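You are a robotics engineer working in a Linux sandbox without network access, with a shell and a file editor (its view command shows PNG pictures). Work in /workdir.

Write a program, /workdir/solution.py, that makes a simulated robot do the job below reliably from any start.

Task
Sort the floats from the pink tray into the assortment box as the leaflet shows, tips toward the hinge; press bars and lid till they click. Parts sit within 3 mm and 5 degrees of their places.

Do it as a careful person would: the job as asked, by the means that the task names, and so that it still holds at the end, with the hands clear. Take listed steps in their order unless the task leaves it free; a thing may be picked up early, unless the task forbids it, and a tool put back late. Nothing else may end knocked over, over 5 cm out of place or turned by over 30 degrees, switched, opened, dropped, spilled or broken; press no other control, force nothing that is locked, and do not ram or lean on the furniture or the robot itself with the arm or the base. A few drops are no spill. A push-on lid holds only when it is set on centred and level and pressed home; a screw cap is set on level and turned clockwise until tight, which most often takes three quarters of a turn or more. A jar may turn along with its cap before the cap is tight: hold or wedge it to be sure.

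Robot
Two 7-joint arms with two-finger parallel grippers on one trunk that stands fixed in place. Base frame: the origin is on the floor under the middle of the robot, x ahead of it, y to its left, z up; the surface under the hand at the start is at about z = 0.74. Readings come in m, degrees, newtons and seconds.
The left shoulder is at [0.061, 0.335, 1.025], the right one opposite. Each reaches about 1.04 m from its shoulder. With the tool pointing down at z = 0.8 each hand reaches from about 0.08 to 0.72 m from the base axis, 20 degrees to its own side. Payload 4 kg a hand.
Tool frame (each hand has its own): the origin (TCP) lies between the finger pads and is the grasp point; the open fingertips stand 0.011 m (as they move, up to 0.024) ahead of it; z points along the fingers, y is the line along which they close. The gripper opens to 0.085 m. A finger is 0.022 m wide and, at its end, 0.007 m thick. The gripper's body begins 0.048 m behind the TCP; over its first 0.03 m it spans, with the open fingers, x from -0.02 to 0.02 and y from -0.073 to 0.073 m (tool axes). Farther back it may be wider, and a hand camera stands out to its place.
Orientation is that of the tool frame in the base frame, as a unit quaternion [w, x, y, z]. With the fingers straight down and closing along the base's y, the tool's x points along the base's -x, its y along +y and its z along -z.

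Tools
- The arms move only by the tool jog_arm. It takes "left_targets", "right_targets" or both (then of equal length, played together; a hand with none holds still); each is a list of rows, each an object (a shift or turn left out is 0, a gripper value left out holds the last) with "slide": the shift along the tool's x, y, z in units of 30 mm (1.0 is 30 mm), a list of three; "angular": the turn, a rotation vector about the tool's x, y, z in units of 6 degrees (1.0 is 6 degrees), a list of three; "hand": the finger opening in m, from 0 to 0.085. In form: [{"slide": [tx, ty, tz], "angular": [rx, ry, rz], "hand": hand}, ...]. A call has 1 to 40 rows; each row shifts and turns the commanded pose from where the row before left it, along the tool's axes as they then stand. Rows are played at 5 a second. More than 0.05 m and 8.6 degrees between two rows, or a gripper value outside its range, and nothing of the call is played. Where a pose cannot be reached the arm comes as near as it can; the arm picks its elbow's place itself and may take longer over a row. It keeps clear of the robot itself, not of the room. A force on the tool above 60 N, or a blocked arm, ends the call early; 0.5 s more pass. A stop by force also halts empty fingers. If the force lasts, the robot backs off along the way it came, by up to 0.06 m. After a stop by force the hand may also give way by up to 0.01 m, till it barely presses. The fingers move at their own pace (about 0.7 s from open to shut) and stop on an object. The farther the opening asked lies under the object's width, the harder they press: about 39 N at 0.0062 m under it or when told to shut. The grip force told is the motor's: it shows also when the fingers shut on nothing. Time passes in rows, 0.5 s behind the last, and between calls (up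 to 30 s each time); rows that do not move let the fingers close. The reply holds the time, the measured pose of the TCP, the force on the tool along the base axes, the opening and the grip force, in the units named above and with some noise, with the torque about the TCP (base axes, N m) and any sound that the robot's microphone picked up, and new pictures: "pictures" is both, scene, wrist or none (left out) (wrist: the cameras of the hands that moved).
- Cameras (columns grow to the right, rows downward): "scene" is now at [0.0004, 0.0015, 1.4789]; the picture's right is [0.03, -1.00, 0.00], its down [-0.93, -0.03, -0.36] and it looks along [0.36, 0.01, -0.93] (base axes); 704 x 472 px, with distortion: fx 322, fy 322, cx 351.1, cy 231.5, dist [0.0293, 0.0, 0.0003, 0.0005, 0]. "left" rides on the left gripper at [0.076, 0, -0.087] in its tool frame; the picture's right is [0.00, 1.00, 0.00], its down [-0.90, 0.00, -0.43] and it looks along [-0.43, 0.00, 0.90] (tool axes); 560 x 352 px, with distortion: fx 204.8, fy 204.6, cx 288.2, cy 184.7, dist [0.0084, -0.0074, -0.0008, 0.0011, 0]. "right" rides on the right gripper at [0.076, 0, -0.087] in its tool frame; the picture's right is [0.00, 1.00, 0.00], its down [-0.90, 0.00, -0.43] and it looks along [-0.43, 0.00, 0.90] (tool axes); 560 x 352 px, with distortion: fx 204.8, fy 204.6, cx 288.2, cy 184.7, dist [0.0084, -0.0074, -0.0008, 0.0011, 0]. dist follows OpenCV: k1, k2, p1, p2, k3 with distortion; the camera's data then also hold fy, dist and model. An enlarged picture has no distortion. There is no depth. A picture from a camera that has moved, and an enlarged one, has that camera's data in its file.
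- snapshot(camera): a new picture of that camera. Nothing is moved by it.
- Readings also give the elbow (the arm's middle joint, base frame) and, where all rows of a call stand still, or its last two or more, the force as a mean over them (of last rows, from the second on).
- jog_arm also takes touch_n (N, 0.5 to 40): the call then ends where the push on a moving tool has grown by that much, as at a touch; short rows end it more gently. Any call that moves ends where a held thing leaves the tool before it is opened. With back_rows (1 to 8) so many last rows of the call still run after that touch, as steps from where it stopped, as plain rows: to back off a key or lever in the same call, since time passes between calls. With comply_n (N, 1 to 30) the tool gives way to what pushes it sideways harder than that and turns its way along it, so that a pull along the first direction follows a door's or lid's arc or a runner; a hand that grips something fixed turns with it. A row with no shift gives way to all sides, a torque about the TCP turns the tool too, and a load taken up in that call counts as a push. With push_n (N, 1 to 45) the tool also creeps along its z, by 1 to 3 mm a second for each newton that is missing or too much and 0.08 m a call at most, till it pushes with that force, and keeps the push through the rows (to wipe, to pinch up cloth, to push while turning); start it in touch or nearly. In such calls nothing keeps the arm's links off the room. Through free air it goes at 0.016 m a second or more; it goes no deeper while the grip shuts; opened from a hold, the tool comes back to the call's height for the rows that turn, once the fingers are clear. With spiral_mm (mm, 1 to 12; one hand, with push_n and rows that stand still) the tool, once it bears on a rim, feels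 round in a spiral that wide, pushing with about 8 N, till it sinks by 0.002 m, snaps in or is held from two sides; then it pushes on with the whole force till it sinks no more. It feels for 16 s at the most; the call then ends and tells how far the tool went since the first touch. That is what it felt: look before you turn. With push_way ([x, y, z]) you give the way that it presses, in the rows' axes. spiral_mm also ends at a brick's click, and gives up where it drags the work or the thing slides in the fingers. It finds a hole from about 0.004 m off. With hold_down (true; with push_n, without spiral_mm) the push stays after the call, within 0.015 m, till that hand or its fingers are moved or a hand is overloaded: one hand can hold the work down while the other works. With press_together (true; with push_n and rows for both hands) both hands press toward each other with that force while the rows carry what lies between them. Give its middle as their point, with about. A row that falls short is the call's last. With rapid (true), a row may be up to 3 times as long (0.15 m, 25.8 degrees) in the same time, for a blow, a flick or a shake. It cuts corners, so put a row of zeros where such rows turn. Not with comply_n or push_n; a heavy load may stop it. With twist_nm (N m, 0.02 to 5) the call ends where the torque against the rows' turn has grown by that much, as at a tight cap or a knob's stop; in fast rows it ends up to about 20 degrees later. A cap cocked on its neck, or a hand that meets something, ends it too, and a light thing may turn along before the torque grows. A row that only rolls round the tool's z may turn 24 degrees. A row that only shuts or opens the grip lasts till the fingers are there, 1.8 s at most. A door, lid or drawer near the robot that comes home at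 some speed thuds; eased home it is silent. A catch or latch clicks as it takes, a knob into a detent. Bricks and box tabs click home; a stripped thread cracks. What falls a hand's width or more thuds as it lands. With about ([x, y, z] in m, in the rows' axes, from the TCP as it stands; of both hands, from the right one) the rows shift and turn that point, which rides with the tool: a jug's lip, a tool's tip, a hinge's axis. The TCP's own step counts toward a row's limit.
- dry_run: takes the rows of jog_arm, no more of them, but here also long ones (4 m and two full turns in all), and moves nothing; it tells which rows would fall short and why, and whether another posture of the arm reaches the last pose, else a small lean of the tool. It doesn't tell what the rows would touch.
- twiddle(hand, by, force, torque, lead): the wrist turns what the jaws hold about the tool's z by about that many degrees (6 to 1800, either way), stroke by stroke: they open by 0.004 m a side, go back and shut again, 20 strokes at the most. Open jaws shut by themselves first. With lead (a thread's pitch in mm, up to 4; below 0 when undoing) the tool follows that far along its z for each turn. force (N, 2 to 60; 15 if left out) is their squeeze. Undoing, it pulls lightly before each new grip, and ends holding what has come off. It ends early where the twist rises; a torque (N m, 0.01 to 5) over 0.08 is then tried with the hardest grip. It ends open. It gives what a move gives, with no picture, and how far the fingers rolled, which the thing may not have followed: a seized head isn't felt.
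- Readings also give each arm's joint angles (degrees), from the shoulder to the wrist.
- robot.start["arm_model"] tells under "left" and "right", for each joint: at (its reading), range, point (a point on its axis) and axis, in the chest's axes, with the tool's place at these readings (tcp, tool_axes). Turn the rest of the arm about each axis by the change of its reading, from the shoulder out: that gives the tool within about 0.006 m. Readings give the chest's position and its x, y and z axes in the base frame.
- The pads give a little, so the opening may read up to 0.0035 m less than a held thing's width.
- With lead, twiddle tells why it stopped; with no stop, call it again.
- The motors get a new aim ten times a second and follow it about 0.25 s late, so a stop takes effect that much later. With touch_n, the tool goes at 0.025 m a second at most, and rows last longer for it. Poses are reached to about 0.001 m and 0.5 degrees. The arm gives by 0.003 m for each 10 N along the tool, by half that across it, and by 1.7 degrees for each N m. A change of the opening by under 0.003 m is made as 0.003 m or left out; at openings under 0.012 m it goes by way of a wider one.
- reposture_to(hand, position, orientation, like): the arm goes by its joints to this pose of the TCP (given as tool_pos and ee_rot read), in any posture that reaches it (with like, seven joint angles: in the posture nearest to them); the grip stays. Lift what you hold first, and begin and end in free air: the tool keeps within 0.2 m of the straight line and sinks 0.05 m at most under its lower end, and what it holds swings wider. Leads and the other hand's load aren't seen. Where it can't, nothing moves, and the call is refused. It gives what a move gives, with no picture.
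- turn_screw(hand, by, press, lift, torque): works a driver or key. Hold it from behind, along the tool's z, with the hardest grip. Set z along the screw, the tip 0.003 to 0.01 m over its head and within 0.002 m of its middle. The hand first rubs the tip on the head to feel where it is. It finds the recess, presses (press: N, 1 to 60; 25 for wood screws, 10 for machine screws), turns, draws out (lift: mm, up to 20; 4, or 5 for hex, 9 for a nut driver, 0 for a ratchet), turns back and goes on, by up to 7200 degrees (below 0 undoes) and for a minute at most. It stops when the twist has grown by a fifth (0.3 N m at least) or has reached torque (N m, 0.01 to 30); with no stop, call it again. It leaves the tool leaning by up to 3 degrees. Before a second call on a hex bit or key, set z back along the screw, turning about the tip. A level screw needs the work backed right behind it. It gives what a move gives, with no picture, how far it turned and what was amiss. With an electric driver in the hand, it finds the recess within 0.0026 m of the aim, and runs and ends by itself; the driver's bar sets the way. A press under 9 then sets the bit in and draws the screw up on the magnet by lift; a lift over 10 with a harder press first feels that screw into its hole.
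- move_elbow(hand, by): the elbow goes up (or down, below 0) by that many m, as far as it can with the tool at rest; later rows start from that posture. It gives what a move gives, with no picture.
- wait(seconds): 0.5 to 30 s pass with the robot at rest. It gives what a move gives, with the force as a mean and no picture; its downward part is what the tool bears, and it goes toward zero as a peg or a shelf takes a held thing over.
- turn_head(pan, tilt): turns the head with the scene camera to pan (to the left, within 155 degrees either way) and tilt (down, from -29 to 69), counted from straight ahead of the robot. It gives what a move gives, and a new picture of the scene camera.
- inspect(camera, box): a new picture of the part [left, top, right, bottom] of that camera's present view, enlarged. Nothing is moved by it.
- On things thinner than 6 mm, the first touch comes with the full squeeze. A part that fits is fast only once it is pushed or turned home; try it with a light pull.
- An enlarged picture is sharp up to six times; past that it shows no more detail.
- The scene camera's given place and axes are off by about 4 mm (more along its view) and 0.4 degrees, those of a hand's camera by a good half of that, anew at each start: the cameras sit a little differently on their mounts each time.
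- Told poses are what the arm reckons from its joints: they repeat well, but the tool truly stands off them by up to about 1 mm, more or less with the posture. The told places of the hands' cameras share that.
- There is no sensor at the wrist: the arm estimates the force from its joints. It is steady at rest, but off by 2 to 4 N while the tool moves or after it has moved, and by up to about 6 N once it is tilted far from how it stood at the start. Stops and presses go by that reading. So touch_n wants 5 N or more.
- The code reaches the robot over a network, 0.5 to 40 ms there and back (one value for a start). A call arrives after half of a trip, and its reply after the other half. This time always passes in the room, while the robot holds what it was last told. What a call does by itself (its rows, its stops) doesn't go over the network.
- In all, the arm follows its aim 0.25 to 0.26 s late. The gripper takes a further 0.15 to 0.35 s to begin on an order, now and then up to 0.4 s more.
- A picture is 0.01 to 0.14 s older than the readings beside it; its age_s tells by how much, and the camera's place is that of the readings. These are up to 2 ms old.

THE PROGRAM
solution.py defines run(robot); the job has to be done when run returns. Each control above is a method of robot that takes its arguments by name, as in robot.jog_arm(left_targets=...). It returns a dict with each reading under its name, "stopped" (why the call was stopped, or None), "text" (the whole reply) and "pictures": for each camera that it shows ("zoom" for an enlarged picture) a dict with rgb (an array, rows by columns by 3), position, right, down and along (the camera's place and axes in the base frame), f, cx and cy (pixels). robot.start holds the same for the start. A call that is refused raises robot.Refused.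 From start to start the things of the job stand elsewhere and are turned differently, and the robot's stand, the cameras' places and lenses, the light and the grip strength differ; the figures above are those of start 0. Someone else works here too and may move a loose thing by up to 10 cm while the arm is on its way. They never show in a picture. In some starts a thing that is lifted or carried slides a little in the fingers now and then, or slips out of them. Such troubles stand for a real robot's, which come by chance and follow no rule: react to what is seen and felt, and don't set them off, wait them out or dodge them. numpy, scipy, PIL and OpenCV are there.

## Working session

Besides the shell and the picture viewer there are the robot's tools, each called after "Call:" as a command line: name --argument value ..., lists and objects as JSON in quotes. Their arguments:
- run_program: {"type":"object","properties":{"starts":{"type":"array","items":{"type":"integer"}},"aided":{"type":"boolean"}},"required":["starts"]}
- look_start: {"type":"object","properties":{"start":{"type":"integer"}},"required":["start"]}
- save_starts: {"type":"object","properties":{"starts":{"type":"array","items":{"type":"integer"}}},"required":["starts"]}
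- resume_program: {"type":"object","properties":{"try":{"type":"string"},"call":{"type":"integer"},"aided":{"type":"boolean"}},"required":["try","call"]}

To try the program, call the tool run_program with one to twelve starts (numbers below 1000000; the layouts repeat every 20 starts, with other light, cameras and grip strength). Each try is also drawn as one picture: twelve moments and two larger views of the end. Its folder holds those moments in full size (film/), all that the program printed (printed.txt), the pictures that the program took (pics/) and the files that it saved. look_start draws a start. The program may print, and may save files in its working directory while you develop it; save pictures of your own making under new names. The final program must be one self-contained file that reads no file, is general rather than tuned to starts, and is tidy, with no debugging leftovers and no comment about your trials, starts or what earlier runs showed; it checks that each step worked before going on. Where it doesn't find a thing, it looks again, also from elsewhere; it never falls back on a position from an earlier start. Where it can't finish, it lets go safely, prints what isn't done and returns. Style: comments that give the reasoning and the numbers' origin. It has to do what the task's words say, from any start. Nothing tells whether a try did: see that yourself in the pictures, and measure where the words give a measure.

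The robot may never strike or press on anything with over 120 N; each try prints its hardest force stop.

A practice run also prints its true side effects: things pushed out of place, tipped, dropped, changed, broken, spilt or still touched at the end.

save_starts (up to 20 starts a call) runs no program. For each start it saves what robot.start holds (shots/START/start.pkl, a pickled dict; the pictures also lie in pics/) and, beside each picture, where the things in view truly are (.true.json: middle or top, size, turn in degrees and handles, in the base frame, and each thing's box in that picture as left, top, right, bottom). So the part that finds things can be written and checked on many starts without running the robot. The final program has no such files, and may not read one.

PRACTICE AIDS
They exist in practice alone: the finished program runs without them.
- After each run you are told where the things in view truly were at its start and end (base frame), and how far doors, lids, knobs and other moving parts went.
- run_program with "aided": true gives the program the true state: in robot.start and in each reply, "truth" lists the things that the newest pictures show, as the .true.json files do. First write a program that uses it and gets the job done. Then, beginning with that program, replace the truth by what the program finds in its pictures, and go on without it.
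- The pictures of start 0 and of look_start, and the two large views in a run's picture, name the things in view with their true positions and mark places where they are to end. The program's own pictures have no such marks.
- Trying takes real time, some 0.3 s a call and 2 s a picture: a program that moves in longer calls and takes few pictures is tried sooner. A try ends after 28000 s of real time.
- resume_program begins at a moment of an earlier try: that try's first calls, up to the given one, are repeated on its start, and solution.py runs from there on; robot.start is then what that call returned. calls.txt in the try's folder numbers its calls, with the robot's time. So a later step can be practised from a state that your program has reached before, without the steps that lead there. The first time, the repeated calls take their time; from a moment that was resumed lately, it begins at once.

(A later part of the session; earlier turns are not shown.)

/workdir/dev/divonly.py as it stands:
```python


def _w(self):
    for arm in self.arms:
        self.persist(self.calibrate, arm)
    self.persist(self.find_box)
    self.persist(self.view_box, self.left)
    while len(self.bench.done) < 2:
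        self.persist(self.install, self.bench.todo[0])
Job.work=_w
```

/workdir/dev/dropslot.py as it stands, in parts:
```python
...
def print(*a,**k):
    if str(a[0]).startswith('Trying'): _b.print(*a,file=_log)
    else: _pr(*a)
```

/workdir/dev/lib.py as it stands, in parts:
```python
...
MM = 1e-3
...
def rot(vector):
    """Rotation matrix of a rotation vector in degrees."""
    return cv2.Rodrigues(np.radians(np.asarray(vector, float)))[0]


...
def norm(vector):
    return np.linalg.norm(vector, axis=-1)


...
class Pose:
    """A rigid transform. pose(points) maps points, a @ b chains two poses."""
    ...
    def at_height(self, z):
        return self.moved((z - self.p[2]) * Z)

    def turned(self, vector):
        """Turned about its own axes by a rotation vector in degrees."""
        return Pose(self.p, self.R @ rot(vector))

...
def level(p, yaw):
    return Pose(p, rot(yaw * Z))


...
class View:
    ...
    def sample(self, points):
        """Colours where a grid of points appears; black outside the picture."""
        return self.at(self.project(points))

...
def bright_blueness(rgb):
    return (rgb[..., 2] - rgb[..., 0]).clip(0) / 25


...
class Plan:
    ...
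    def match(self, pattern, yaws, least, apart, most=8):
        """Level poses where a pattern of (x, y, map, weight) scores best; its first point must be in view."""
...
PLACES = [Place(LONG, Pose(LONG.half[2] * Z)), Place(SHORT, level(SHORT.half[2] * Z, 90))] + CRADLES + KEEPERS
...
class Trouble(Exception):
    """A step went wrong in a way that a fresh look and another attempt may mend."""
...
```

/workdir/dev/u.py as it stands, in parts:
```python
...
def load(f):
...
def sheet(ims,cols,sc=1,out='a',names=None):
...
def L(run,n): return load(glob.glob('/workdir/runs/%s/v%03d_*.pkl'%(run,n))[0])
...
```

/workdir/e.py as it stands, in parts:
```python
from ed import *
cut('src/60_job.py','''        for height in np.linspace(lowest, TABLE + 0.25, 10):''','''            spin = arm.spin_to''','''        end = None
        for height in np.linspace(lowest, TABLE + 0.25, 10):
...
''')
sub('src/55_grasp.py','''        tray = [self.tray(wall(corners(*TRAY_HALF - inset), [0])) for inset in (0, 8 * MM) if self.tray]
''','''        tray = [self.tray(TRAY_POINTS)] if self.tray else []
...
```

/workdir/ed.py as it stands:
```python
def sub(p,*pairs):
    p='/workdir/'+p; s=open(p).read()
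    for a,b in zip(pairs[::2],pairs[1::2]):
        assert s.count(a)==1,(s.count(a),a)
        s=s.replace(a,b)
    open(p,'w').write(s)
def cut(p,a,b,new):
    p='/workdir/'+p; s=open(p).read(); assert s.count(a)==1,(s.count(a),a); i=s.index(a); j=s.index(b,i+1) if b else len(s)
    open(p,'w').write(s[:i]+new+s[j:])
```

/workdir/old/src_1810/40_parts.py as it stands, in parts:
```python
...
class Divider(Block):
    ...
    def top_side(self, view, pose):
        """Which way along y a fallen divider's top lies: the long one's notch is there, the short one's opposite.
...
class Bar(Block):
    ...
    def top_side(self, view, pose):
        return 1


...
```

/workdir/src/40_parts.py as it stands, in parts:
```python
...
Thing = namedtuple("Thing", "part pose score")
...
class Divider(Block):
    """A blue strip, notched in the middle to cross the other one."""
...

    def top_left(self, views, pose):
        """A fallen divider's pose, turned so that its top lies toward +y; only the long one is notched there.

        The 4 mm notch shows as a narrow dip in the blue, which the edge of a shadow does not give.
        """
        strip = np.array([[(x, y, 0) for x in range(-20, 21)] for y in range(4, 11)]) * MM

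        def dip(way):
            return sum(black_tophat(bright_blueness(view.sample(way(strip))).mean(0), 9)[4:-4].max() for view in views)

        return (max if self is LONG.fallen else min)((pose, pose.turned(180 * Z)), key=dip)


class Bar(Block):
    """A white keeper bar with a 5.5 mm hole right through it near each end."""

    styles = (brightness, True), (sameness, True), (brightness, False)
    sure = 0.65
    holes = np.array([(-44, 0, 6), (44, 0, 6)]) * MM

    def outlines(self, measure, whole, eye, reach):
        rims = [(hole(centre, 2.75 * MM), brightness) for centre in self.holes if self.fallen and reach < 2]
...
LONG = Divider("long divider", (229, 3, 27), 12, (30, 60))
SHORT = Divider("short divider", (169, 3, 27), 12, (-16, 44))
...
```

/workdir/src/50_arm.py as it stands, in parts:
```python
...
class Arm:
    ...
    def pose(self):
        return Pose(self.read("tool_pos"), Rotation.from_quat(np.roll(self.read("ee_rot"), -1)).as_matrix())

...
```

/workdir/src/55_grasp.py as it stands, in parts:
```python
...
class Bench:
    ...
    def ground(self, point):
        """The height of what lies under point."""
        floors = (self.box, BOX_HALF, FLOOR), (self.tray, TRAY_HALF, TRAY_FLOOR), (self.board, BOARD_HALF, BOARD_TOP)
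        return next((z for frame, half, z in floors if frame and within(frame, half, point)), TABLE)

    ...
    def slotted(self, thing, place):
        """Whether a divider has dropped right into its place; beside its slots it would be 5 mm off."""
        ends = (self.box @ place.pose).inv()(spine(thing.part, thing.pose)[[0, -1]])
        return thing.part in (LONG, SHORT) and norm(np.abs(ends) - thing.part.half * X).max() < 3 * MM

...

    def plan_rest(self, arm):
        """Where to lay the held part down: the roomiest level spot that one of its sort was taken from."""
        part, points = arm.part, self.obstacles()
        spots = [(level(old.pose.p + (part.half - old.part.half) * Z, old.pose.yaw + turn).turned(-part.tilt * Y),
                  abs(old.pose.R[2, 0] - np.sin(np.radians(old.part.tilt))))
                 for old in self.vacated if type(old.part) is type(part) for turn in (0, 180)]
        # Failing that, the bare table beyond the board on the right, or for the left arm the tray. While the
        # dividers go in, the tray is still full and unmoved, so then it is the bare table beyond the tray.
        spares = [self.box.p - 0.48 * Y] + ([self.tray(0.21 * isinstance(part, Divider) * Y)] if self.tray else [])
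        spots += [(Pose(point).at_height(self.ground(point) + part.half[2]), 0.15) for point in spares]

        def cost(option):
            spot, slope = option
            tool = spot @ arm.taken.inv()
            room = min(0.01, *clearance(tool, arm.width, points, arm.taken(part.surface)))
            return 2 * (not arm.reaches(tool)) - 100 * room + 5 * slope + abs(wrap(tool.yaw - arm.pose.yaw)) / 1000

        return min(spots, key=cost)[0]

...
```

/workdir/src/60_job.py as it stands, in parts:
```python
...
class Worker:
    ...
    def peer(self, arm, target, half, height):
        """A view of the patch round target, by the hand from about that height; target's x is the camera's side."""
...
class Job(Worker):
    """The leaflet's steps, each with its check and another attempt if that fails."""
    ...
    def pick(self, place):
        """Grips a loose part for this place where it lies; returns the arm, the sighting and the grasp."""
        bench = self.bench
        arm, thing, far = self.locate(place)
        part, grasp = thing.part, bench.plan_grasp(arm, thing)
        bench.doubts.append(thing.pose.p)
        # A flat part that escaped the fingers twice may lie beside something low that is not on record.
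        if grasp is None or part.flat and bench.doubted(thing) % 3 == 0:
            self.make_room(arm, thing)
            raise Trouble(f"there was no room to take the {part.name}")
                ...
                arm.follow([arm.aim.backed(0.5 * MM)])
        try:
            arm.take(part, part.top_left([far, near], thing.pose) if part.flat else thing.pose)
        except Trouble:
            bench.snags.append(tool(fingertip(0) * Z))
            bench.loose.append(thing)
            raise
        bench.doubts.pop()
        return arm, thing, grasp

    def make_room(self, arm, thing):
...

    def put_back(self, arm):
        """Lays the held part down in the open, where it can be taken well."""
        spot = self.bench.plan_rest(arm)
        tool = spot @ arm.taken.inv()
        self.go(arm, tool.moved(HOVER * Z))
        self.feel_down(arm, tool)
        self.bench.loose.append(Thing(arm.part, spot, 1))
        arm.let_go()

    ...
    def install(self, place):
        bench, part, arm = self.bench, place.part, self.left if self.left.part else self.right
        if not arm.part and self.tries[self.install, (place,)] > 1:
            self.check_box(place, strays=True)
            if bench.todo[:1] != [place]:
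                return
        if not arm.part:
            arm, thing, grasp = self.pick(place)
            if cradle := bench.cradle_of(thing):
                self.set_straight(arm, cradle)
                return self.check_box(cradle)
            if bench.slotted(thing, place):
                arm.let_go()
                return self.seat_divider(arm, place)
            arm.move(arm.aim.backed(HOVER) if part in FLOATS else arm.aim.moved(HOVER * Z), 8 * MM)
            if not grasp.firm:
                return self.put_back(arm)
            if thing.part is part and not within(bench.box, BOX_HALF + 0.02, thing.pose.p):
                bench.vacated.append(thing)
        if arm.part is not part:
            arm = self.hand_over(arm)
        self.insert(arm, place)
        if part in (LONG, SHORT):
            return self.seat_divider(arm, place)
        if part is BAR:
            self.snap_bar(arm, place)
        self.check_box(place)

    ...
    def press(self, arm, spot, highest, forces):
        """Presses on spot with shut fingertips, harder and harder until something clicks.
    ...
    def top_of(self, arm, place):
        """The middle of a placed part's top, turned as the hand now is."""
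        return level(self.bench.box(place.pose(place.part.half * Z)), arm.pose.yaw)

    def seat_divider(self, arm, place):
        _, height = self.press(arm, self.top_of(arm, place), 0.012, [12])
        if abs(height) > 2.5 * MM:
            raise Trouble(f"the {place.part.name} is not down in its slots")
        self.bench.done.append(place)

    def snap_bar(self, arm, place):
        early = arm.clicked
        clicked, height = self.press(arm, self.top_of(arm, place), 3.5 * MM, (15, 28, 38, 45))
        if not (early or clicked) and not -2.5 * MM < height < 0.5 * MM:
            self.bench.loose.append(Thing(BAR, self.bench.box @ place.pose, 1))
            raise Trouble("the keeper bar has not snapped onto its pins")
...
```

View /workdir/pics/a.png

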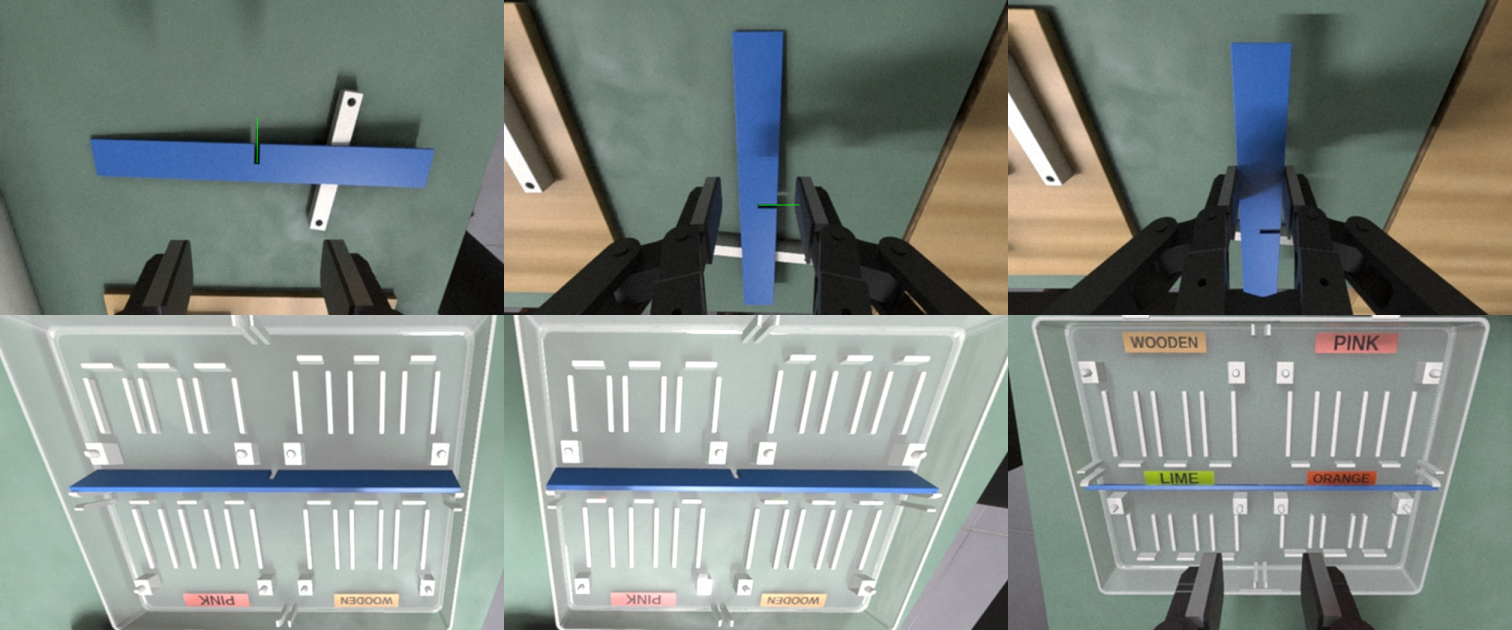

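```bash
cd /workdir/dev && cat > t_notch.py <<'E'
from u import *
import os
strip = np.array([[(x, y, 0) for x in range(-20, 21)] for y in range(4, 11)]) * MM
def dip(v,way): return black_tophat(bright_blueness(v.sample(way(strip))).mean(0), 9)[4:-4].max()
res=[]
for log in sorted(glob.glob('/workdir/runs/0[3-6]*/log.txt')):
    d=os.path.dirname(log); cur=None; n=0
    for line in open(log):
        m=re.match(r'\s+view (v\d+_\w+)',line)
        if m: cur=m.group(1); continue
        m=re.match(r'\s+seen \+ (long|short) divider \((.*)\|(.*)\)',line)
        if m and cur and cur.endswith('peer') and os.path.exists(f'{d}/{cur}.pkl'):
            v=load(f'{d}/{cur}.pkl'); pose=Pose(np.array(m.group(2).split(),float)*MM,rot(np.array(m.group(3).split(),float)))
            if norm((pose.p-v.tool.p)[:2])>0.02: continue
            n+=1
            if n>6: break
            up=pose.turned(90*X); a,b=dip(v,up),dip(v,up.turned(180*Z))
            res.append((m.group(1),(a-b)*(1 if m.group(1)=='long' else -1),a,b,os.path.basename(d),cur))
for k in ('long','short'):
    r=sorted([x for x in res if x[0]==k],key=lambda x:x[1]); print(k,len(r),np.percentile([x[1] for x in r],[0,2,10,50,100]))
    for x in r[:8]: print('  %.2f %.2f %.2f %s %s'%x[1:])
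E
time python3 t_notch.py; sed -n 1,253p ../src/50_arm.py | grep -n "def let_go" -A22;  grep -n "def take" -A22 ../src/50_arm.py
```

```text
long 141 [-1.35  1.62  2.35  2.89  5.06]
  -1.35 0.13 1.48 041_start208 v015_peer
  0.14 0.20 0.06 060_start242 v020_peer
  1.37 1.41 0.04 039_start203 v111_peer
  1.68 1.71 0.04 043_start209 v014_peer
  1.86 1.91 0.06 043_start214 v016_peer
  1.99 2.05 0.07 042_start203 v008_peer
  1.99 2.02 0.03 038_start205 v015_peer
  2.01 2.05 0.03 042_start212 v012_peer
short 135 [-1.12 -0.05  0.4   2.18  3.06]
  -1.12 1.23 0.11 042_start207 v022_peer
  -0.13 0.38 0.25 043_start202 v022_peer
  -0.09 0.14 0.06 043_start206 v027_peer
  -0.03 0.35 0.32 043_start215 v022_peer
  -0.00 0.00 0.00 038_start203 v024_peer
  -0.00 0.00 0.00 038_start203 v027_peer
  -0.00 0.00 0.00 038_start203 v030_peer
  -0.00 0.00 0.00 038_start203 v033_peer
230:    def let_go(self):
231-        """Opens just enough to free the load, so that the fingers stay off its neighbours, and draws back."""
232-        gap, self.part = (2 if self.part in FLOATS else 4) * MM, None
233-        self.grip(min(self.width + gap, WIDE))
234-        self.move(self.aim.backed(HOVER), 8 * MM)
235-
236-    def look(self, points):
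237-        """An enlarged picture of the points by this hand's camera; its tool is the tool's pose then."""
238-        window = self.lens.window(points, self.pose @ self.mount)
239-        view = View(self.robot.inspect(camera=self.side, box=window)["pictures"]["zoom"], self.gains)
240-        # The picture's axes are told more finely than the tool's quaternion.
241-        view.tool = Pose(self.pose.p, view.pose.R @ MOUNT.R.T)
242-        view.pose = view.tool @ self.mount
243-        return view
244-
245-    def calibrate(self):
246-        """How well the wide open pads' outline (22 mm wide, 11 mm ahead) fits, and the camera's mount by it."""
247-        view = self.look(self.pose(corners(0.014, 0.056, (-0.03, 0.014))))
248-        edges = joined([segment(np.array(a) * MM + y * Y, np.array(b) * MM + y * Y, outward, 0.5 * MM)
249-                        for y in (-self.width / 2, self.width / 2)
250-                        for a, b, outward in (((-11, 0, -24), (-11, 0, 8), -X), ((-8, 0, 11), (8, 0, 11), Z))])
251-        seen, [share] = fit_outline([view], view.tool, lambda *_: [(edges, darkness)],
252-                                    (3, 3, 3, 0.3, 0.3, 0.3), (5, 3, 1.5, 0.7, 0.4))
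212:    def take(self, part, pose):
213-        """Shuts the fingers on the part at pose; they draw it to their middle, and their gap must fit it."""
214-        self.grip(part.squeeze)
215-        for _ in range(8 * part.flat):
216-            if self.width > 2 * part.half[1] + 2 * MM:  # the fingertips have met the ribs that it lies on
217-                self.grip(self.width + 4 * MM)
218-                self.follow([self.aim.backed(MM)])
219-                self.grip(part.squeeze)
220-        self.jog([{}])
221-        if not max(part.squeeze + MM, 2 * part.half[1] - 4 * MM) < self.width < 2 * part.half[1] + 5 * MM:
222-            self.let_go()
223-            raise Trouble(f"the fingers have not caught the {part.name}")
224-        self.part, self.heard = part, ""
225-        self.held = self.taken = held = self.pose.inv() @ pose
226-        held.p[1] = 0
227-        if part not in FLOATS:  # its flat sides come to lie against the pads
228-            held.R = rot(np.degrees(np.arcsin(np.cross(held.R[:, 1], np.sign(held.R[1, 1]) * Y)))) @ held.R
229-
230-    def let_go(self):
231-        """Opens just enough to free the load, so that the fingers stay off its neighbours, and draws back."""
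232-        gap, self.part = (2 if self.part in FLOATS else 4) * MM, None
233-        self.grip(min(self.width + gap, WIDE))
234-        self.move(self.aim.backed(HOVER), 8 * MM)
real	0m2.714s
user	0m2.276s
sys	0m0.127s
```

```bash
cd /workdir/dev && cat > t_n2.py <<'E'
from u import *
c=[('041_start208',15),('042_start207',22),('043_start202',22),('043_start206',27),('038_start203',24),('043_start215',22)]
sheet([L(*k).rgb for k in c],3,0.85,names=[str(k) for k in c])
E
python3 t_n2.py; for r in 041_start208 042_start207; do tail -n 5 ../runs/$r/printed.txt; grep -c Trying ../runs/$r/printed.txt; done
```

```text
Not done: keeper bar, lid
0
Giving up: a step keeps failing.
Not done: short divider, keeper bar, lid
0
```

View /workdir/pics/a.png

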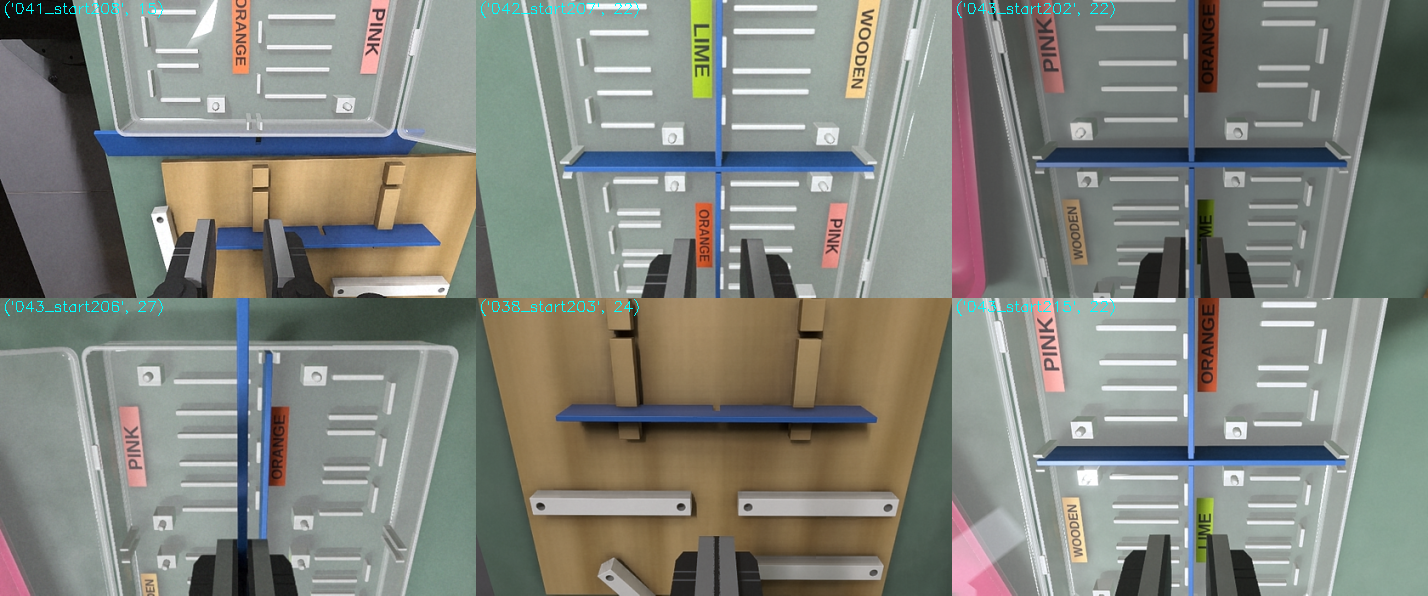

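```bash
cd /workdir && cp -r src old/src_060 && grep -n "def blueness" -A4 dev/lib.py && grep -n "view_box" -A1 runs/060_start242/log.txt | grep -v "^--" | sed -n 13,24p && cd dev && cat > t_n3.py <<'E'
from u import *
import os
strip = np.array([[(x, y, 0) for x in range(-20, 21)] for y in range(4, 11)]) * MM
def prof(v,way): return bright_blueness(v.sample(way(strip))).mean(0)
def dip(v,way): return black_tophat(prof(v,way), 9)[4:-4].max()
# views of the box while only the long divider is in
for log in sorted(glob.glob('/workdir/runs/0[4-6]*/log.txt')):
    d=os.path.dirname(log); cur=None; n=0; on=False
    for line in open(log):
        if line.startswith('== install'): on='short' in line
        m=re.match(r'\s+view (v\d+_\w+)',line)
        if m: cur=m.group(1); continue
        m=re.match(r'\s+fit_box box \((.*)\|(.*)\) (\S+)',line)
        if on and m and cur.endswith('view_box') and float(m.group(3))>1 and os.path.exists(f'{d}/{cur}.pkl') and n<2:
            n+=1
            v=load(f'{d}/{cur}.pkl'); pose=Pose(np.array(m.group(1).split(),float)*MM,rot(np.array(m.group(2).split(),float)))@PLACES[0].pose
            up=pose.turned(90*X); a,b=dip(v,up),dip(v,up.turned(180*Z))
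            print(os.path.basename(d),cur,'%.2f %.2f med %.2f'%(a,b,np.median(prof(v,up))))
E
python3 t_n3.py
```

```text
284:def blueness(rgb):
285-    return (rgb[..., 2] - rgb[..., :2].max(-1)) / (rgb.max(-1) + 25) / 0.12
286-
287-
288-def bright_blueness(rgb):
278:  view v028_view_box
279-  fit_box box (466.0 113.3 742.8|0.0 0.0 8.0) 3.26 err [ -1.    1.3 -14.2] -0
286:  view v029_view_box
287-  fit_box box (466.3 113.7 742.8|0.0 0.0 8.1) 3.62 err [ -0.7   1.7 -14.2] 0
369:  view v034_view_box
370-  fit_box box (464.4 115.5 742.8|0.0 0.0 8.0) 3.50 err [ -0.6   0.5 -14.2] -0
375:  view v035_view_box
376-  fit_box box (465.0 116.3 742.8|0.0 0.0 7.9) 3.74 err [ -0.    1.3 -14.2] -0
481:  view v043_view_box
482-  fit_box box (463.1 118.2 742.8|0.0 0.0 7.7) 3.47 err [ -0.9   1.2 -14.2] -0
487:  view v044_view_box
488-  fit_box box (463.5 118.2 742.8|0.0 0.0 7.7) 3.88 err [ -0.5   1.2 -14.2] -0
040_start200 v014_view_box 1.67 0.07 med 4.60
040_start200 v015_view_box 2.15 0.44 med 4.26
040_start204 v014_view_box 1.37 0.06 med 4.28
040_start204 v015_view_box 1.62 0.35 med 3.75
041_start200 v029_view_box 1.80 0.13 med 4.81
041_start200 v030_view_box 2.49 0.34 med 4.21
041_start204 v014_view_box 1.60 0.09 med 4.54
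041_start204 v015_view_box 2.02 0.44 med 4.05
042_start201 v021_view_box 1.86 0.10 med 4.10
042_start201 v022_view_box 2.97 0.77 med 4.19
042_start203 v022_view_box 0.28 0.18 med 3.43
042_start203 v023_view_box 0.78 0.36 med 3.12
042_start204 v022_view_box 2.15 1.95 med 4.38
042_start204 v023_view_box 1.35 1.44 med 3.96
042_start205 v029_view_box 2.57 0.07 med 5.83
042_start205 v030_view_box 2.79 1.07 med 4.88
042_start207 v020_view_box 0.27 0.27 med 3.94
042_start207 v021_view_box 0.77 0.43 med 4.08
042_start212 v018_view_box 2.00 0.15 med 5.01
042_start212 v019_view_box 2.35 0.66 med 4.27
042_start213 v018_view_box 1.13 0.05 med 3.07
042_start213 v019_view_box 1.61 0.18 med 3.44
042_start217 v022_view_box 1.01 0.46 med 4.22
042_start217 v023_view_box 0.40 0.16 med 1.99
043_start202 v020_view_box 0.30 0.09 med 2.62
043_start202 v021_view_box 0.07 0.10 med 2.85
043_start206 v025_view_box 0.85 0.10 med 2.70
043_start206 v026_view_box 1.08 0.11 med 3.19
043_start207 v020_view_box 0.54 0.26 med 4.80
043_start207 v021_view_box 1.10 0.41 med 4.02
043_start209 v020_view_box 0.64 0.24 med 4.02
043_start209 v021_view_box 0.57 0.29 med 2.87
043_start210 v020_view_box 0.39 0.08 med 1.95
043_start210 v021_view_box 1.06 0.23 med 2.70
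043_start214 v022_view_box 0.84 0.16 med 4.04
043_start214 v023_view_box 0.71 0.37 med 3.40
043_start215 v020_view_box 0.49 0.14 med 3.09
043_start215 v021_view_box 0.83 0.28 med 3.63
043_start219 v026_view_box 0.39 0.13 med 2.92
043_start219 v027_view_box 1.67 0.15 med 3.72
057_start252 v023_view_box 1.70 0.21 med 4.63
057_start252 v024_view_box 2.21 0.53 med 3.96
057_start254 v024_view_box 1.38 0.02 med 4.14
057_start254 v025_view_box 2.40 0.37 med 4.31
058_start256 v018_view_box 1.14 0.60 med 4.26
059_start256 v032_view_box 0.75 0.23 med 4.83
060_start242 v028_view_box 0.07 0.36 med 2.91
060_start242 v029_view_box 0.07 0.29 med 3.65
```

```bash
cd /workdir && cat ed.py && python3 - <<'E'
from ed import *
cut('src/40_parts.py','    def top_left(self, views, pose):','class Bar(Block):','''    def top_side(self, views, pose):
        """How much more like its top the half toward +y looks than the other; only the long one is notched there.

        The 4 mm notch shows as a narrow dip in the blue, which the edge of a shadow does not give.
        """
        strip = np.array([[(x, y, 0) for x in range(-20, 21)] for y in range(4, 11)]) * MM
        blues = [[bright_blueness(view.sample(pose(side * strip))).mean(0) for side in (1, -1)] for view in views]
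        left, right = black_tophat(np.array(blues), (1, 1, 9))[..., 4:-4].max(-1).sum(0)
        return left - right if self.name == LONG.name else right - left

    def top_left(self, views, pose):
        """A fallen divider's pose, turned so that its top lies toward +y."""
        return pose if self.top_side(views, pose) > 0 else pose.turned(180 * Z)

    def inverted(self, view, pose):
        """Whether a standing divider is plainly upside down: a notch counts about 2, what crosses it up to 1."""
        return self.top_side([view], pose.turned(90 * X)) < -1.2


''')
sub('src/55_grasp.py','''    def plan_rest(self, arm):
        """Where to lay the held part down: the roomiest level spot that one of its sort was taken from."""
''','''    def plan_rest(self, arm, topple):
        """Where to lay the held part down: the roomiest level spot that one of its sort was taken from."""
''')
sub('src/55_grasp.py','''for old in self.vacated if type(old.part) is type(part) for turn in (0, 180)]''','''for old in self.vacated if type(old.part) is type(part) and not topple for turn in (0, 180)]''')
sub('src/55_grasp.py','''        spots += [(Pose(point).at_height(self.ground(point) + part.half[2]), 0.15) for point in spares]
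''','''        lean = rot(25 * topple * X)  # a divider topples from 7 degrees on
        spots += [(Pose(point, lean).at_height(self.ground(point) + part.half[2]), 0.15) for point in spares]
''')
sub('src/60_job.py','''        """Grips a loose part for this place where it lies; returns the arm, the sighting and the grasp."""''','''        """Grips a loose part for this place where it lies; returns the arm, the sighting, its view and the grasp."""''')
sub('src/60_job.py','''        return arm, thing, grasp
''','''        return arm, thing, far, grasp
''')
sub('src/60_job.py','''    def put_back(self, arm):
        """Lays the held part down in the open, where it can be taken well."""
        spot = self.bench.plan_rest(arm)
''','''    def put_back(self, arm, topple=False):
        """Lays the held part down in the open, where it can be taken well."""
        spot = self.bench.plan_rest(arm, topple)
''')
sub('src/60_job.py','''            arm, thing, grasp = self.pick(place)
''','''            arm, thing, view, grasp = self.pick(place)
''')
sub('src/60_job.py','''            if bench.slotted(thing, place):
''','''            # A divider that has landed upside down is tipped on its side, from where the hand-over rights it.
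            inverted = thing.part in (LONG, SHORT) and part.inverted(view, thing.pose)
            if bench.slotted(thing, place) and not inverted:
''')
sub('src/60_job.py','''            if not grasp.firm:
                return self.put_back(arm)
''','''            if inverted or not grasp.firm:
                return self.put_back(arm, topple=inverted)
''')
sub('src/60_job.py','''        _, height = self.press(arm, self.top_of(arm, place), 0.012, [12])
        if abs(height) > 2.5 * MM:
            raise Trouble(f"the {place.part.name} is not down in its slots")
''','''        _, height = self.press(arm, self.top_of(arm, place), 0.012, [12])
        if abs(height) > 2.5 * MM:
            raise Trouble(f"the {place.part.name} is not down in its slots")
        # The long one goes in either way up, and where it lay after a fall its notch may not have shown.
        if place.part is LONG and self.tries[self.install, (place,)] > 1:
            seat = self.bench.box @ place.pose
            if LONG.inverted(self.peer(arm, level(seat.p, seat.yaw - 90), (0.045, 0.045), 0.13), seat):
                self.bench.loose.append(Thing(LONG, seat, 1))
                raise Trouble("the long divider is upside down")
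''')
E
cat > dev/invert.py <<'E'


_st={'drop':{LONG.name,SHORT.name},'wrong':{LONG.name,SHORT.name}}
_ins=Job.insert
def _i2(self,arm,place):
    if place.part.name in _st['drop']:
        _st['drop'].discard(place.part.name)
        self.put_back(arm,True)
        raise Trouble('test topple')
    return _ins(self,arm,place)
Job.insert=_i2
_tl=Divider.top_left
def _t(self,views,pose):
    r=_tl(self,views,pose)
    if self.name in _st['wrong']:
        _st['wrong'].discard(self.name); r=r.turned(180*Z)
    return r
Divider.top_left=_t
_ts=Divider.top_side
def _s(self,views,pose):
    r=_ts(self,views,pose); print('top_side',self.name,self.flat,round(float(r),2)); return r
Divider.top_side=_s
E
grep -n "put_back\|pick\b\|plan_rest" dev/hook.py; ./mk.sh dev/hook.py dev/divonly.py dev/invert.py; awk 'length>120' src/*.py; sed -n '/def top_side/,/^class Bar/p' src/40_parts.py
```

```text
def sub(p,*pairs):
    p='/workdir/'+p; s=open(p).read()
    for a,b in zip(pairs[::2],pairs[1::2]):
        assert s.count(a)==1,(s.count(a),a)
        s=s.replace(a,b)
    open(p,'w').write(s)
def cut(p,a,b,new):
    p='/workdir/'+p; s=open(p).read(); assert s.count(a)==1,(s.count(a),a); i=s.index(a); j=s.index(b,i+1) if b else len(s)
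    open(p,'w').write(s[:i]+new+s[j:])
55:    if c in('pick','measure_load'): print('  fit',c,T(r),'d',P(a[2].inv()@r.pose),_true(r))
67:_wrap(Bench,'plan_grasp',lambda r,s,b,a,t,*x:_sys._getframe(2).f_code.co_name=='pick' and print('  grasp',r and (P(r.tool),round(r.opening/MM),r.firm,round(r.cost,1))))
71:for _k in ('install','close_lid','return_tray','draw_tray','clear_tray','hand_over','put_back','find_box','insert','check_box','drag','make_room'):
    def top_side(self, views, pose):
        """How much more like its top the half toward +y looks than the other; only the long one is notched there.

        The 4 mm notch shows as a narrow dip in the blue, which the edge of a shadow does not give.
        """
        strip = np.array([[(x, y, 0) for x in range(-20, 21)] for y in range(4, 11)]) * MM
        blues = [[bright_blueness(view.sample(pose(side * strip))).mean(0) for side in (1, -1)] for view in views]
        left, right = black_tophat(np.array(blues), (1, 1, 9))[..., 4:-4].max(-1).sum(0)
        return left - right if self.name == LONG.name else right - left

    def top_left(self, views, pose):
        """A fallen divider's pose, turned so that its top lies toward +y."""
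        return pose if self.top_side(views, pose) > 0 else pose.turned(180 * Z)

    def inverted(self, view, pose):
        """Whether a standing divider is plainly upside down: a notch counts about 2, what crosses it up to 1."""
        return self.top_side([view], pose.turned(90 * X)) < -1.2


class Bar(Block):
```

Call:
run_program --starts '[242,247,253,258]' --aided true

```text
start 242: the program ran to its end; ended at 729 s after 457 calls; force stops 0; side effects: none; picture: runs/061_start242/film.png
truly, at the start (base frame, m): assortment box middle [0.472, 0.11, 0.757], turned 9.0 degrees; big wooden float middle [0.573, 0.282, 0.751], turned -7.0 degrees; big wooden float middle [0.573, 0.393, 0.751], turned 13.0 degrees; big wooden float middle [0.401, 0.282, 0.751], turned -169.0 degrees; big pink float middle [0.573, 0.338, 0.75], turned 170.0 degrees; big pink float middle [0.573, 0.447, 0.75], turned -7.0 degrees; big pink float middle [0.401, 0.338, 0.75], turned 7.0 degrees; big lime float middle [0.488, 0.447, 0.751], turned 177.0 degrees; big lime float middle [0.402, 0.392, 0.751], turned 178.0 degrees; big lime float middle [0.4, 0.448, 0.751], turned -16.0 degrees; big orange float middle [0.485, 0.393, 0.753], turned -3.0 degrees; big orange float middle [0.485, 0.283, 0.753], turned -13.0 degrees; big orange float middle [0.485, 0.337, 0.753], turned 14.0 degrees; long divider middle [0.472, -0.095, 0.761], turned 0.0 degrees; short divider middle [0.472, -0.135, 0.761], turned 0.0 degrees; keeper bar middle [0.417, -0.394, 0.746], turned 83.0 degrees
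truly, at the end (base frame, m): assortment box middle [0.473, 0.116, 0.757], turned 9.0 degrees; big wooden float middle [0.573, 0.282, 0.751], turned -7.0 degrees; big wooden float middle [0.573, 0.393, 0.751], turned 13.0 degrees; big wooden float middle [0.401, 0.282, 0.751], turned -169.0 degrees; big pink float middle [0.573, 0.338, 0.75], turned 170.0 degrees; big pink float middle [0.573, 0.447, 0.75], turned -7.0 degrees; big pink float middle [0.401, 0.338, 0.75], turned 7.0 degrees; big lime float middle [0.488, 0.447, 0.751], turned 177.0 degrees; big lime float middle [0.402, 0.392, 0.751], turned 178.0 degrees; big lime float middle [0.4, 0.448, 0.751], turned -16.0 degrees; big orange float middle [0.485, 0.393, 0.753], turned -3.0 degrees; big orange float middle [0.485, 0.283, 0.753], turned -13.0 degrees; big orange float middle [0.485, 0.337, 0.753], turned 14.0 degrees; long divider middle [0.473, 0.116, 0.756], turned -171.0 degrees; short divider middle [0.473, 0.116, 0.757], turned -81.0 degrees; keeper bar middle [0.417, -0.393, 0.746], turned 84.0 degrees
Trying again: test topple.
Trying again: the long divider has slipped from the fingers.
Trying again: test topple.
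Trying again: the short divider does not go down into its place.
Not done: wooden float, wooden float, wooden float, pink float, pink float, pink float, lime float, lime float, lime float, orange float, orange float, orange float, keeper bar, keeper bar, keeper bar, keeper bar, lid

start 247: the program ran to its end; ended at 788 s after 428 calls; force stops 0; side effects: none; picture: runs/061_start247/film.png
truly, at the start (base frame, m): assortment box middle [0.502, 0.029, 0.757], turned -84.0 degrees; big wooden float middle [0.623, 0.232, 0.751], turned -7.0 degrees; big wooden float middle [0.623, 0.343, 0.751], turned 13.0 degrees; big wooden float middle [0.451, 0.232, 0.751], turned -169.0 degrees; big pink float middle [0.623, 0.288, 0.75], turned 170.0 degrees; big pink float middle [0.623, 0.397, 0.75], turned -7.0 degrees; big pink float middle [0.451, 0.288, 0.75], turned 7.0 degrees; big lime float middle [0.538, 0.397, 0.751], turned 177.0 degrees; big lime float middle [0.452, 0.342, 0.751], turned 178.0 degrees; big lime float middle [0.45, 0.398, 0.751], turned -16.0 degrees; big orange float middle [0.535, 0.343, 0.753], turned -3.0 degrees; big orange float middle [0.535, 0.233, 0.753], turned -13.0 degrees; big orange float middle [0.535, 0.287, 0.753], turned 14.0 degrees; long divider middle [0.522, -0.145, 0.761], turned 0.0 degrees; short divider middle [0.522, -0.185, 0.761], turned 0.0 degrees; keeper bar middle [0.671, -0.33, 0.746], turned 94.0 degrees
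truly, at the end (base frame, m): assortment box middle [0.506, 0.025, 0.757], turned -85.0 degrees; big wooden float middle [0.623, 0.232, 0.751], turned -7.0 degrees; big wooden float middle [0.623, 0.343, 0.751], turned 13.0 degrees; big wooden float middle [0.451, 0.232, 0.751], turned -169.0 degrees; big pink float middle [0.623, 0.288, 0.75], turned 170.0 degrees; big pink float middle [0.623, 0.397, 0.75], turned -7.0 degrees; big pink float middle [0.451, 0.288, 0.75], turned 7.0 degrees; big lime float middle [0.538, 0.397, 0.751], turned 177.0 degrees; big lime float middle [0.452, 0.342, 0.751], turned 178.0 degrees; big lime float middle [0.45, 0.398, 0.751], turned -16.0 degrees; big orange float middle [0.535, 0.343, 0.753], turned -3.0 degrees; big orange float middle [0.535, 0.233, 0.753], turned -13.0 degrees; big orange float middle [0.535, 0.287, 0.753], turned 14.0 degrees; long divider middle [0.507, 0.024, 0.756], turned -85.0 degrees; short divider middle [0.507, 0.025, 0.756], turned 5.0 degrees; keeper bar middle [0.671, -0.33, 0.746], turned 94.0 degrees
Trying again: test topple.
Trying again: the long divider is upside down.
Trying again: test topple.
Trying again: the short divider does not go down into its place.
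Not done: wooden float, wooden float, wooden float, pink float, pink float, pink float, lime float, lime float, lime float, orange float, orange float, orange float, keeper bar, keeper bar, keeper bar, keeper bar, lid

start 253: the program ran to its end; ended at 748 s after 442 calls; force stops 0; side effects: none; picture: runs/061_start253/film.png
truly, at the start (base frame, m): assortment box middle [0.485, 0.049, 0.757], turned -2.0 degrees; big wooden float middle [0.623, 0.232, 0.751], turned -7.0 degrees; big wooden float middle [0.623, 0.343, 0.751], turned 13.0 degrees; big wooden float middle [0.451, 0.232, 0.751], turned -169.0 degrees; big pink float middle [0.623, 0.288, 0.75], turned 170.0 degrees; big pink float middle [0.623, 0.397, 0.75], turned -7.0 degrees; big pink float middle [0.451, 0.288, 0.75], turned 7.0 degrees; big lime float middle [0.538, 0.397, 0.751], turned 177.0 degrees; big lime float middle [0.452, 0.342, 0.751], turned 178.0 degrees; big lime float middle [0.45, 0.398, 0.751], turned -16.0 degrees; big orange float middle [0.535, 0.343, 0.753], turned -3.0 degrees; big orange float middle [0.535, 0.233, 0.753], turned -13.0 degrees; big orange float middle [0.507, 0.297, 0.753], turned -82.0 degrees; long divider middle [0.522, -0.145, 0.761], turned 0.0 degrees; short divider middle [0.522, -0.185, 0.761], turned 0.0 degrees; keeper bar middle [0.4, -0.322, 0.754], turned 87.0 degrees
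truly, at the end (base frame, m): assortment box middle [0.481, 0.053, 0.757], turned -2.0 degrees; big wooden float middle [0.623, 0.232, 0.751], turned -7.0 degrees; big wooden float middle [0.623, 0.343, 0.751], turned 13.0 degrees; big wooden float middle [0.451, 0.232, 0.751], turned -169.0 degrees; big pink float middle [0.623, 0.288, 0.75], turned 170.0 degrees; big pink float middle [0.623, 0.397, 0.75], turned -7.0 degrees; big pink float middle [0.451, 0.288, 0.75], turned 7.0 degrees; big lime float middle [0.538, 0.397, 0.751], turned 177.0 degrees; big lime float middle [0.452, 0.342, 0.751], turned 178.0 degrees; big lime float middle [0.45, 0.398, 0.751], turned -16.0 degrees; big orange float middle [0.535, 0.343, 0.753], turned -3.0 degrees; big orange float middle [0.535, 0.233, 0.753], turned -13.0 degrees; big orange float middle [0.507, 0.297, 0.753], turned -82.0 degrees; long divider middle [0.481, 0.053, 0.756], turned 178.0 degrees; short divider middle [0.482, 0.053, 0.756], turned 88.0 degrees; keeper bar middle [0.4, -0.322, 0.754], turned 87.0 degrees
Trying again: test topple.
Trying again: the left arm was stopped: stopped in row 11 (right hand): the held thing left the tool; the commanded pose is now the measured one.
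Trying again: the long divider has slipped from the fingers.
Trying again: test topple.
Trying again: the short divider does not go down into its place.
Not done: wooden float, wooden float, wooden float, pink float, pink float, pink float, lime float, lime float, lime float, orange float, orange float, orange float, keeper bar, keeper bar, keeper bar, keeper bar, lid

start 258: the program ran to its end; ended at 758 s after 418 calls; force stops 0; side effects: none; picture: runs/061_start258/film.png
truly, at the start (base frame, m): assortment box middle [0.361, -0.006, 0.757], turned -89.0 degrees; big wooden float middle [0.523, 0.183, 0.751], turned -7.0 degrees; big wooden float middle [0.523, 0.293, 0.751], turned 13.0 degrees; big wooden float middle [0.35, 0.183, 0.751], turned -169.0 degrees; big pink float middle [0.523, 0.238, 0.75], turned 170.0 degrees; big pink float middle [0.523, 0.348, 0.75], turned -7.0 degrees; big pink float middle [0.351, 0.238, 0.75], turned 7.0 degrees; big lime float middle [0.438, 0.348, 0.751], turned 177.0 degrees; big lime float middle [0.352, 0.293, 0.751], turned 178.0 degrees; big lime float middle [0.35, 0.348, 0.751], turned -16.0 degrees; big orange float middle [0.435, 0.293, 0.753], turned -3.0 degrees; big orange float middle [0.435, 0.183, 0.753], turned -13.0 degrees; big orange float middle [0.453, 0.238, 0.753], turned 108.0 degrees; long divider middle [0.42, -0.191, 0.761], turned 1.0 degrees; short divider middle [0.42, -0.231, 0.761], turned 1.0 degrees; keeper bar middle [0.524, -0.431, 0.746], turned -154.0 degrees
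truly, at the end (base frame, m): assortment box middle [0.363, -0.005, 0.757], turned -89.0 degrees; big wooden float middle [0.523, 0.183, 0.751], turned -7.0 degrees; big wooden float middle [0.523, 0.293, 0.751], turned 13.0 degrees; big wooden float middle [0.35, 0.183, 0.751], turned -169.0 degrees; big pink float middle [0.523, 0.238, 0.75], turned 170.0 degrees; big pink float middle [0.523, 0.348, 0.75], turned -7.0 degrees; big pink float middle [0.351, 0.238, 0.75], turned 7.0 degrees; big lime float middle [0.438, 0.348, 0.751], turned 177.0 degrees; big lime float middle [0.352, 0.293, 0.751], turned 178.0 degrees; big lime float middle [0.35, 0.348, 0.751], turned -16.0 degrees; big orange float middle [0.435, 0.293, 0.753], turned -3.0 degrees; big orange float middle [0.435, 0.183, 0.753], turned -13.0 degrees; big orange float middle [0.453, 0.238, 0.753], turned 108.0 degrees; long divider middle [0.364, -0.005, 0.756], turned -89.0 degrees; short divider middle [0.364, -0.005, 0.756], turned 1.0 degrees; keeper bar middle [0.524, -0.431, 0.746], turned -154.0 degrees
Trying again: test topple.
Trying again: the long divider is upside down.
Trying again: test topple.
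Trying again: the short divider does not go down into its place.
Not done: wooden float, wooden float, wooden float, pink float, pink float, pink float, lime float, lime float, lime float, orange float, orange float, orange float, keeper bar, keeper bar, keeper bar, keeper bar, lid
```

```bash
cd /workdir && for s in 242 247 253 258; do echo == $s; grep -E "top_side|Trying|hand_over|put_back|held thing" runs/061_start$s/log.txt | cut -c1-140; done; grep -n "left arm was stopped" -B14 -A12 runs/061_start253/log.txt | grep -v elbow | cut -c1-170; grep -n "def jog" -A32 src/50_arm.py
```

```text
== 242
top_side long divider False 2.46
 - put_back   #29 real 52
Trying again: test topple.
top_side long divider True 6.96
 - hand_over  #112 real 191
   jog#129 l 4  t217 [442.8 107.3 830.1] y-171 w0.0 g29 F [-0.4  0.8 -0.6] j [ 16  35 -19 126] stopped in row 4 (left hand): the held thing 
Trying again: the long divider has slipped from the fingers.
top_side long divider True -7.52
 - hand_over  #148 real 276
top_side long divider False 1.72
top_side short divider False 1.77
 - put_back   #202 real 393
Trying again: test topple.
top_side short divider True 8.02
 - hand_over  #258 real 508
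 - put_back  #327 real 647
Trying again: the short divider does not go down into its place.
top_side short divider False -2.5
 - put_back  #350 real 689
top_side short divider True -7.37
 - hand_over  #416 real 801
== 247
top_side long divider False 2.53
 - put_back   #25 real 46
Trying again: test topple.
top_side long divider True 6.41
 - hand_over  #55 real 105
top_side long divider False -3.0
Trying again: the long divider is upside down.
top_side long divider False -1.21
 - put_back  #117 real 228
top_side long divider True -6.55
 - hand_over  #147 real 288
top_side long divider False 3.38
top_side short divider False 1.97
 - put_back   #196 real 393
Trying again: test topple.
top_side short divider True 7.54
 - hand_over  #223 real 457
 - put_back  #291 real 621
Trying again: the short divider does not go down into its place.
top_side short divider False -3.05
 - put_back  #359 real 743
top_side short divider True -7.06
 - hand_over  #384 real 801
== 253
top_side long divider False 2.67
 - put_back   #31 real 54
Trying again: test topple.
top_side long divider True 6.97
 - hand_over  #89 real 157
   jog#94 l 24  t156 [477.6 217.  984.8] y-61 w23.3 g0 F [-2.1  2.6 -0.5] j [-20  22 -28  62] stopped in row 11 (right hand): the held thing
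Trying again: the left arm was stopped: stopped in row 11 (right hand): the held thing left the tool; the commanded pose is now the measured
 - hand_over  #94 real 167
Trying again: the long divider has slipped from the fingers.
top_side long divider True 9.77
 - hand_over  #119 real 209
top_side long divider False 1.67
top_side short divider False 2.6
 - put_back   #171 real 317
Trying again: test topple.
top_side short divider True 7.59
 - hand_over  #236 real 436
 - put_back  #298 real 585
Trying again: the short divider does not go down into its place.
top_side short divider False -2.85
 - put_back  #331 real 648
top_side short divider True -7.26
 - hand_over  #403 real 768
== 258
top_side long divider False 3.51
 - put_back   #26 real 43
Trying again: test topple.
top_side long divider True 8.09
 - hand_over  #52 real 101
top_side long divider False -2.5
Trying again: the long divider is upside down.
top_side long divider False -1.61
 - put_back  #109 real 221
top_side long divider True -8.61
 - hand_over  #141 real 289
top_side long divider False 3.35
top_side short divider False 2.48
 - put_back   #192 real 390
Trying again: test topple.
top_side short divider True 8.35
 - hand_over  #223 real 462
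 - put_back  #306 real 644
Trying again: the short divider does not go down into its place.
top_side short divider False -3.39
 - put_back  #344 real 709
top_side short divider True -7.82
 - hand_over  #371 real 763
139-   jog#84 r 2  t143 [ 447.3 -445.6  764.7] y178 w30.5 g0 F [ 0.3 -0.4 -1.4] j [   4   41   31 -128]  
140-   jog#85 r 5 {'touch_n': 6} t144 [ 447.7 -445.3  763.5] y178 w30.5 g0 F [1.1 0.4 0.3] j [   4   41   31 -128] stopped in row 4 (right hand): touch 
141-top_side long divider True 6.97
142-   jog#86 r 1  t145 [ 447.7 -445.5  763.8] y178 w26.9 g18 F [ 0.6 -1.1 -1.2] j [   5   41   31 -128]  
143-   jog#87 r 1  t146 [ 447.6 -445.5  763.8] y178 w26.9 g17 F [ 0.6 -1.  -1.3] j [   4   41   31 -128]  
144-   jog#88 r 5  t147 [ 446.2 -445.3  798.4] y178 w26.9 g18 F [-0.6  1.1 -1.8] j [   7   37   35 -131]  
145-   jog#89 r 2  t148 [ 446.3 -445.3  798.1] y178 w26.9 g17 F [-0.5  1.  -1.7] j [   7   37   35 -131]  
146- - hand_over  #89 real 157
147-  view v014_measure_load
148-  load (-37.4 0.2 21.9|0.3 179.6 -0.0) change (0.4 0.2 -0.2|0.0 -0.5 0.2)
150-   jog#92 r 1  t150 [ 447.5 -445.5  814.9] y178 w26.9 g17 F [-0.1  1.7 -1.9] j [  -4   32   17 -149]  
151-   jog#93 r 9  t153 [ 497.2 -215.6  865.8] y-180 w26.9 g17 F [2.3 1.4 0.5] j [ -19   41   -9 -133]  
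152-   jog#94 l 24  t156 [477.6 217.  984.8] y-61 w23.3 g0 F [-2.1  2.6 -0.5] j [-20  22 -28  62] stopped in row 11 (right hand): the held thing left the tool; the comman
153:Trying again: the left arm was stopped: stopped in row 11 (right hand): the held thing left the tool; the commanded pose is now the measured one.
154-== install 0 long divider #94 real 167
155- - hand_over  #94 real 167
156-  view v015_measure_load
157-  load (-35.6 0.1 22.0|-3.9 179.6 -0.0) change (-1.8 -0.0 -0.0|-0.0 0.0 -2.7)
158-   jog#96 l 13  t159 [ 399.7  550.3 1060.2] y-120 w23.3 g0 F [-0.8  2.  -0.3] j [-52  15 -26 146]  
159-   jog#97 r 3  t160 [ 498.1 -216.9  865.1] y-178 w23.5 g0 F [ 2.3  2.8 -0.2] j [ -20   41   -9 -130]  
160-Trying again: the long divider has slipped from the fingers.
161-== install 0 long divider #97 real 170
162- - check_box 0 long divider #97 real 170
163-   jog#98 r 20  t164 [426.  101.2 873.3] y-92 w23.5 g0 F [0.7 0.9 0. ] j [  48   43   -1 -142]  
164-   jog#99 r 2  t165 [426.1 101.2 873.5] y-92 w23.5 g0 F [0.5 1.1 0.2] j [  48   43   -1 -142]  
165-   jog#100 r 2  t166 [429.1 102.  872.9] y-92 w23.5 g0 F [ 1.2 -0.5 -1.5] j [  48   43   -1 -142]  
132:    def jog(self, rows, **options):
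133-        """Plays rows; returns whether a touch ended them. Any other stop, or a lost load, is trouble."""
134-        self.reply = self.robot.jog_arm(**{f"{self.side}_targets": rows}, **options)
135-        self.heard += str(self.reply.get("heard") or "")
136-        for row in rows:
137-            slide, angular = (np.array(row.get(key, 0 * X)) for key in ("slide", "angular"))
138-            self.aim = self.aim @ Pose(slide * ROW_SHIFT, rot(angular * ROW_TURN))
139-        if self.reply["stopped"] or norm(self.pose.p - self.aim.p) > 5 * MM:
140-            self.rebase()
141-        if self.part and self.width < self.part.squeeze + 0.7 * MM:
142-            part, self.part = self.part, None
143-            raise Trouble(f"the {part.name} has slipped from the fingers")
144-        if self.reply["stopped"] and "touch_n" not in options:
145-            raise Trouble(f"the {self.side} arm was stopped: {self.reply['stopped']}")
146-        return bool(self.reply["stopped"])
147-
148-    def follow(self, poses, opening=None, **options):
149-        """Plays the poses as rows; opening is one value or one for each."""
150-        for first in range(0, len(poses), 40):
151-            if first and len(self.line(self.aim, poses[first], 0.044)) > 1:
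152-                self.settle(poses[first - 1])
153-            way = [self.aim] + poses[first:first + 40]
154-            steps = [a.inv() @ b for a, b in zip(way, way[1:])]
155-            rows = [{"slide": (s.p / ROW_SHIFT).tolist(), "angular": (rotvec(s.R) / ROW_TURN).tolist()} for s in steps]
156-            if opening is not None:
157-                for row, value in zip(rows, np.broadcast_to(opening, len(poses))[first:]):
158-                    row["hand"] = float(value)
159-            if self.jog(rows, **options):
160-                return True
161-        return False
162-
163-    def settle(self, goal, play=1.5 * MM):
164-        """Lets the arm come to rest at goal, and then makes up for what is missing, as after a push."""
```

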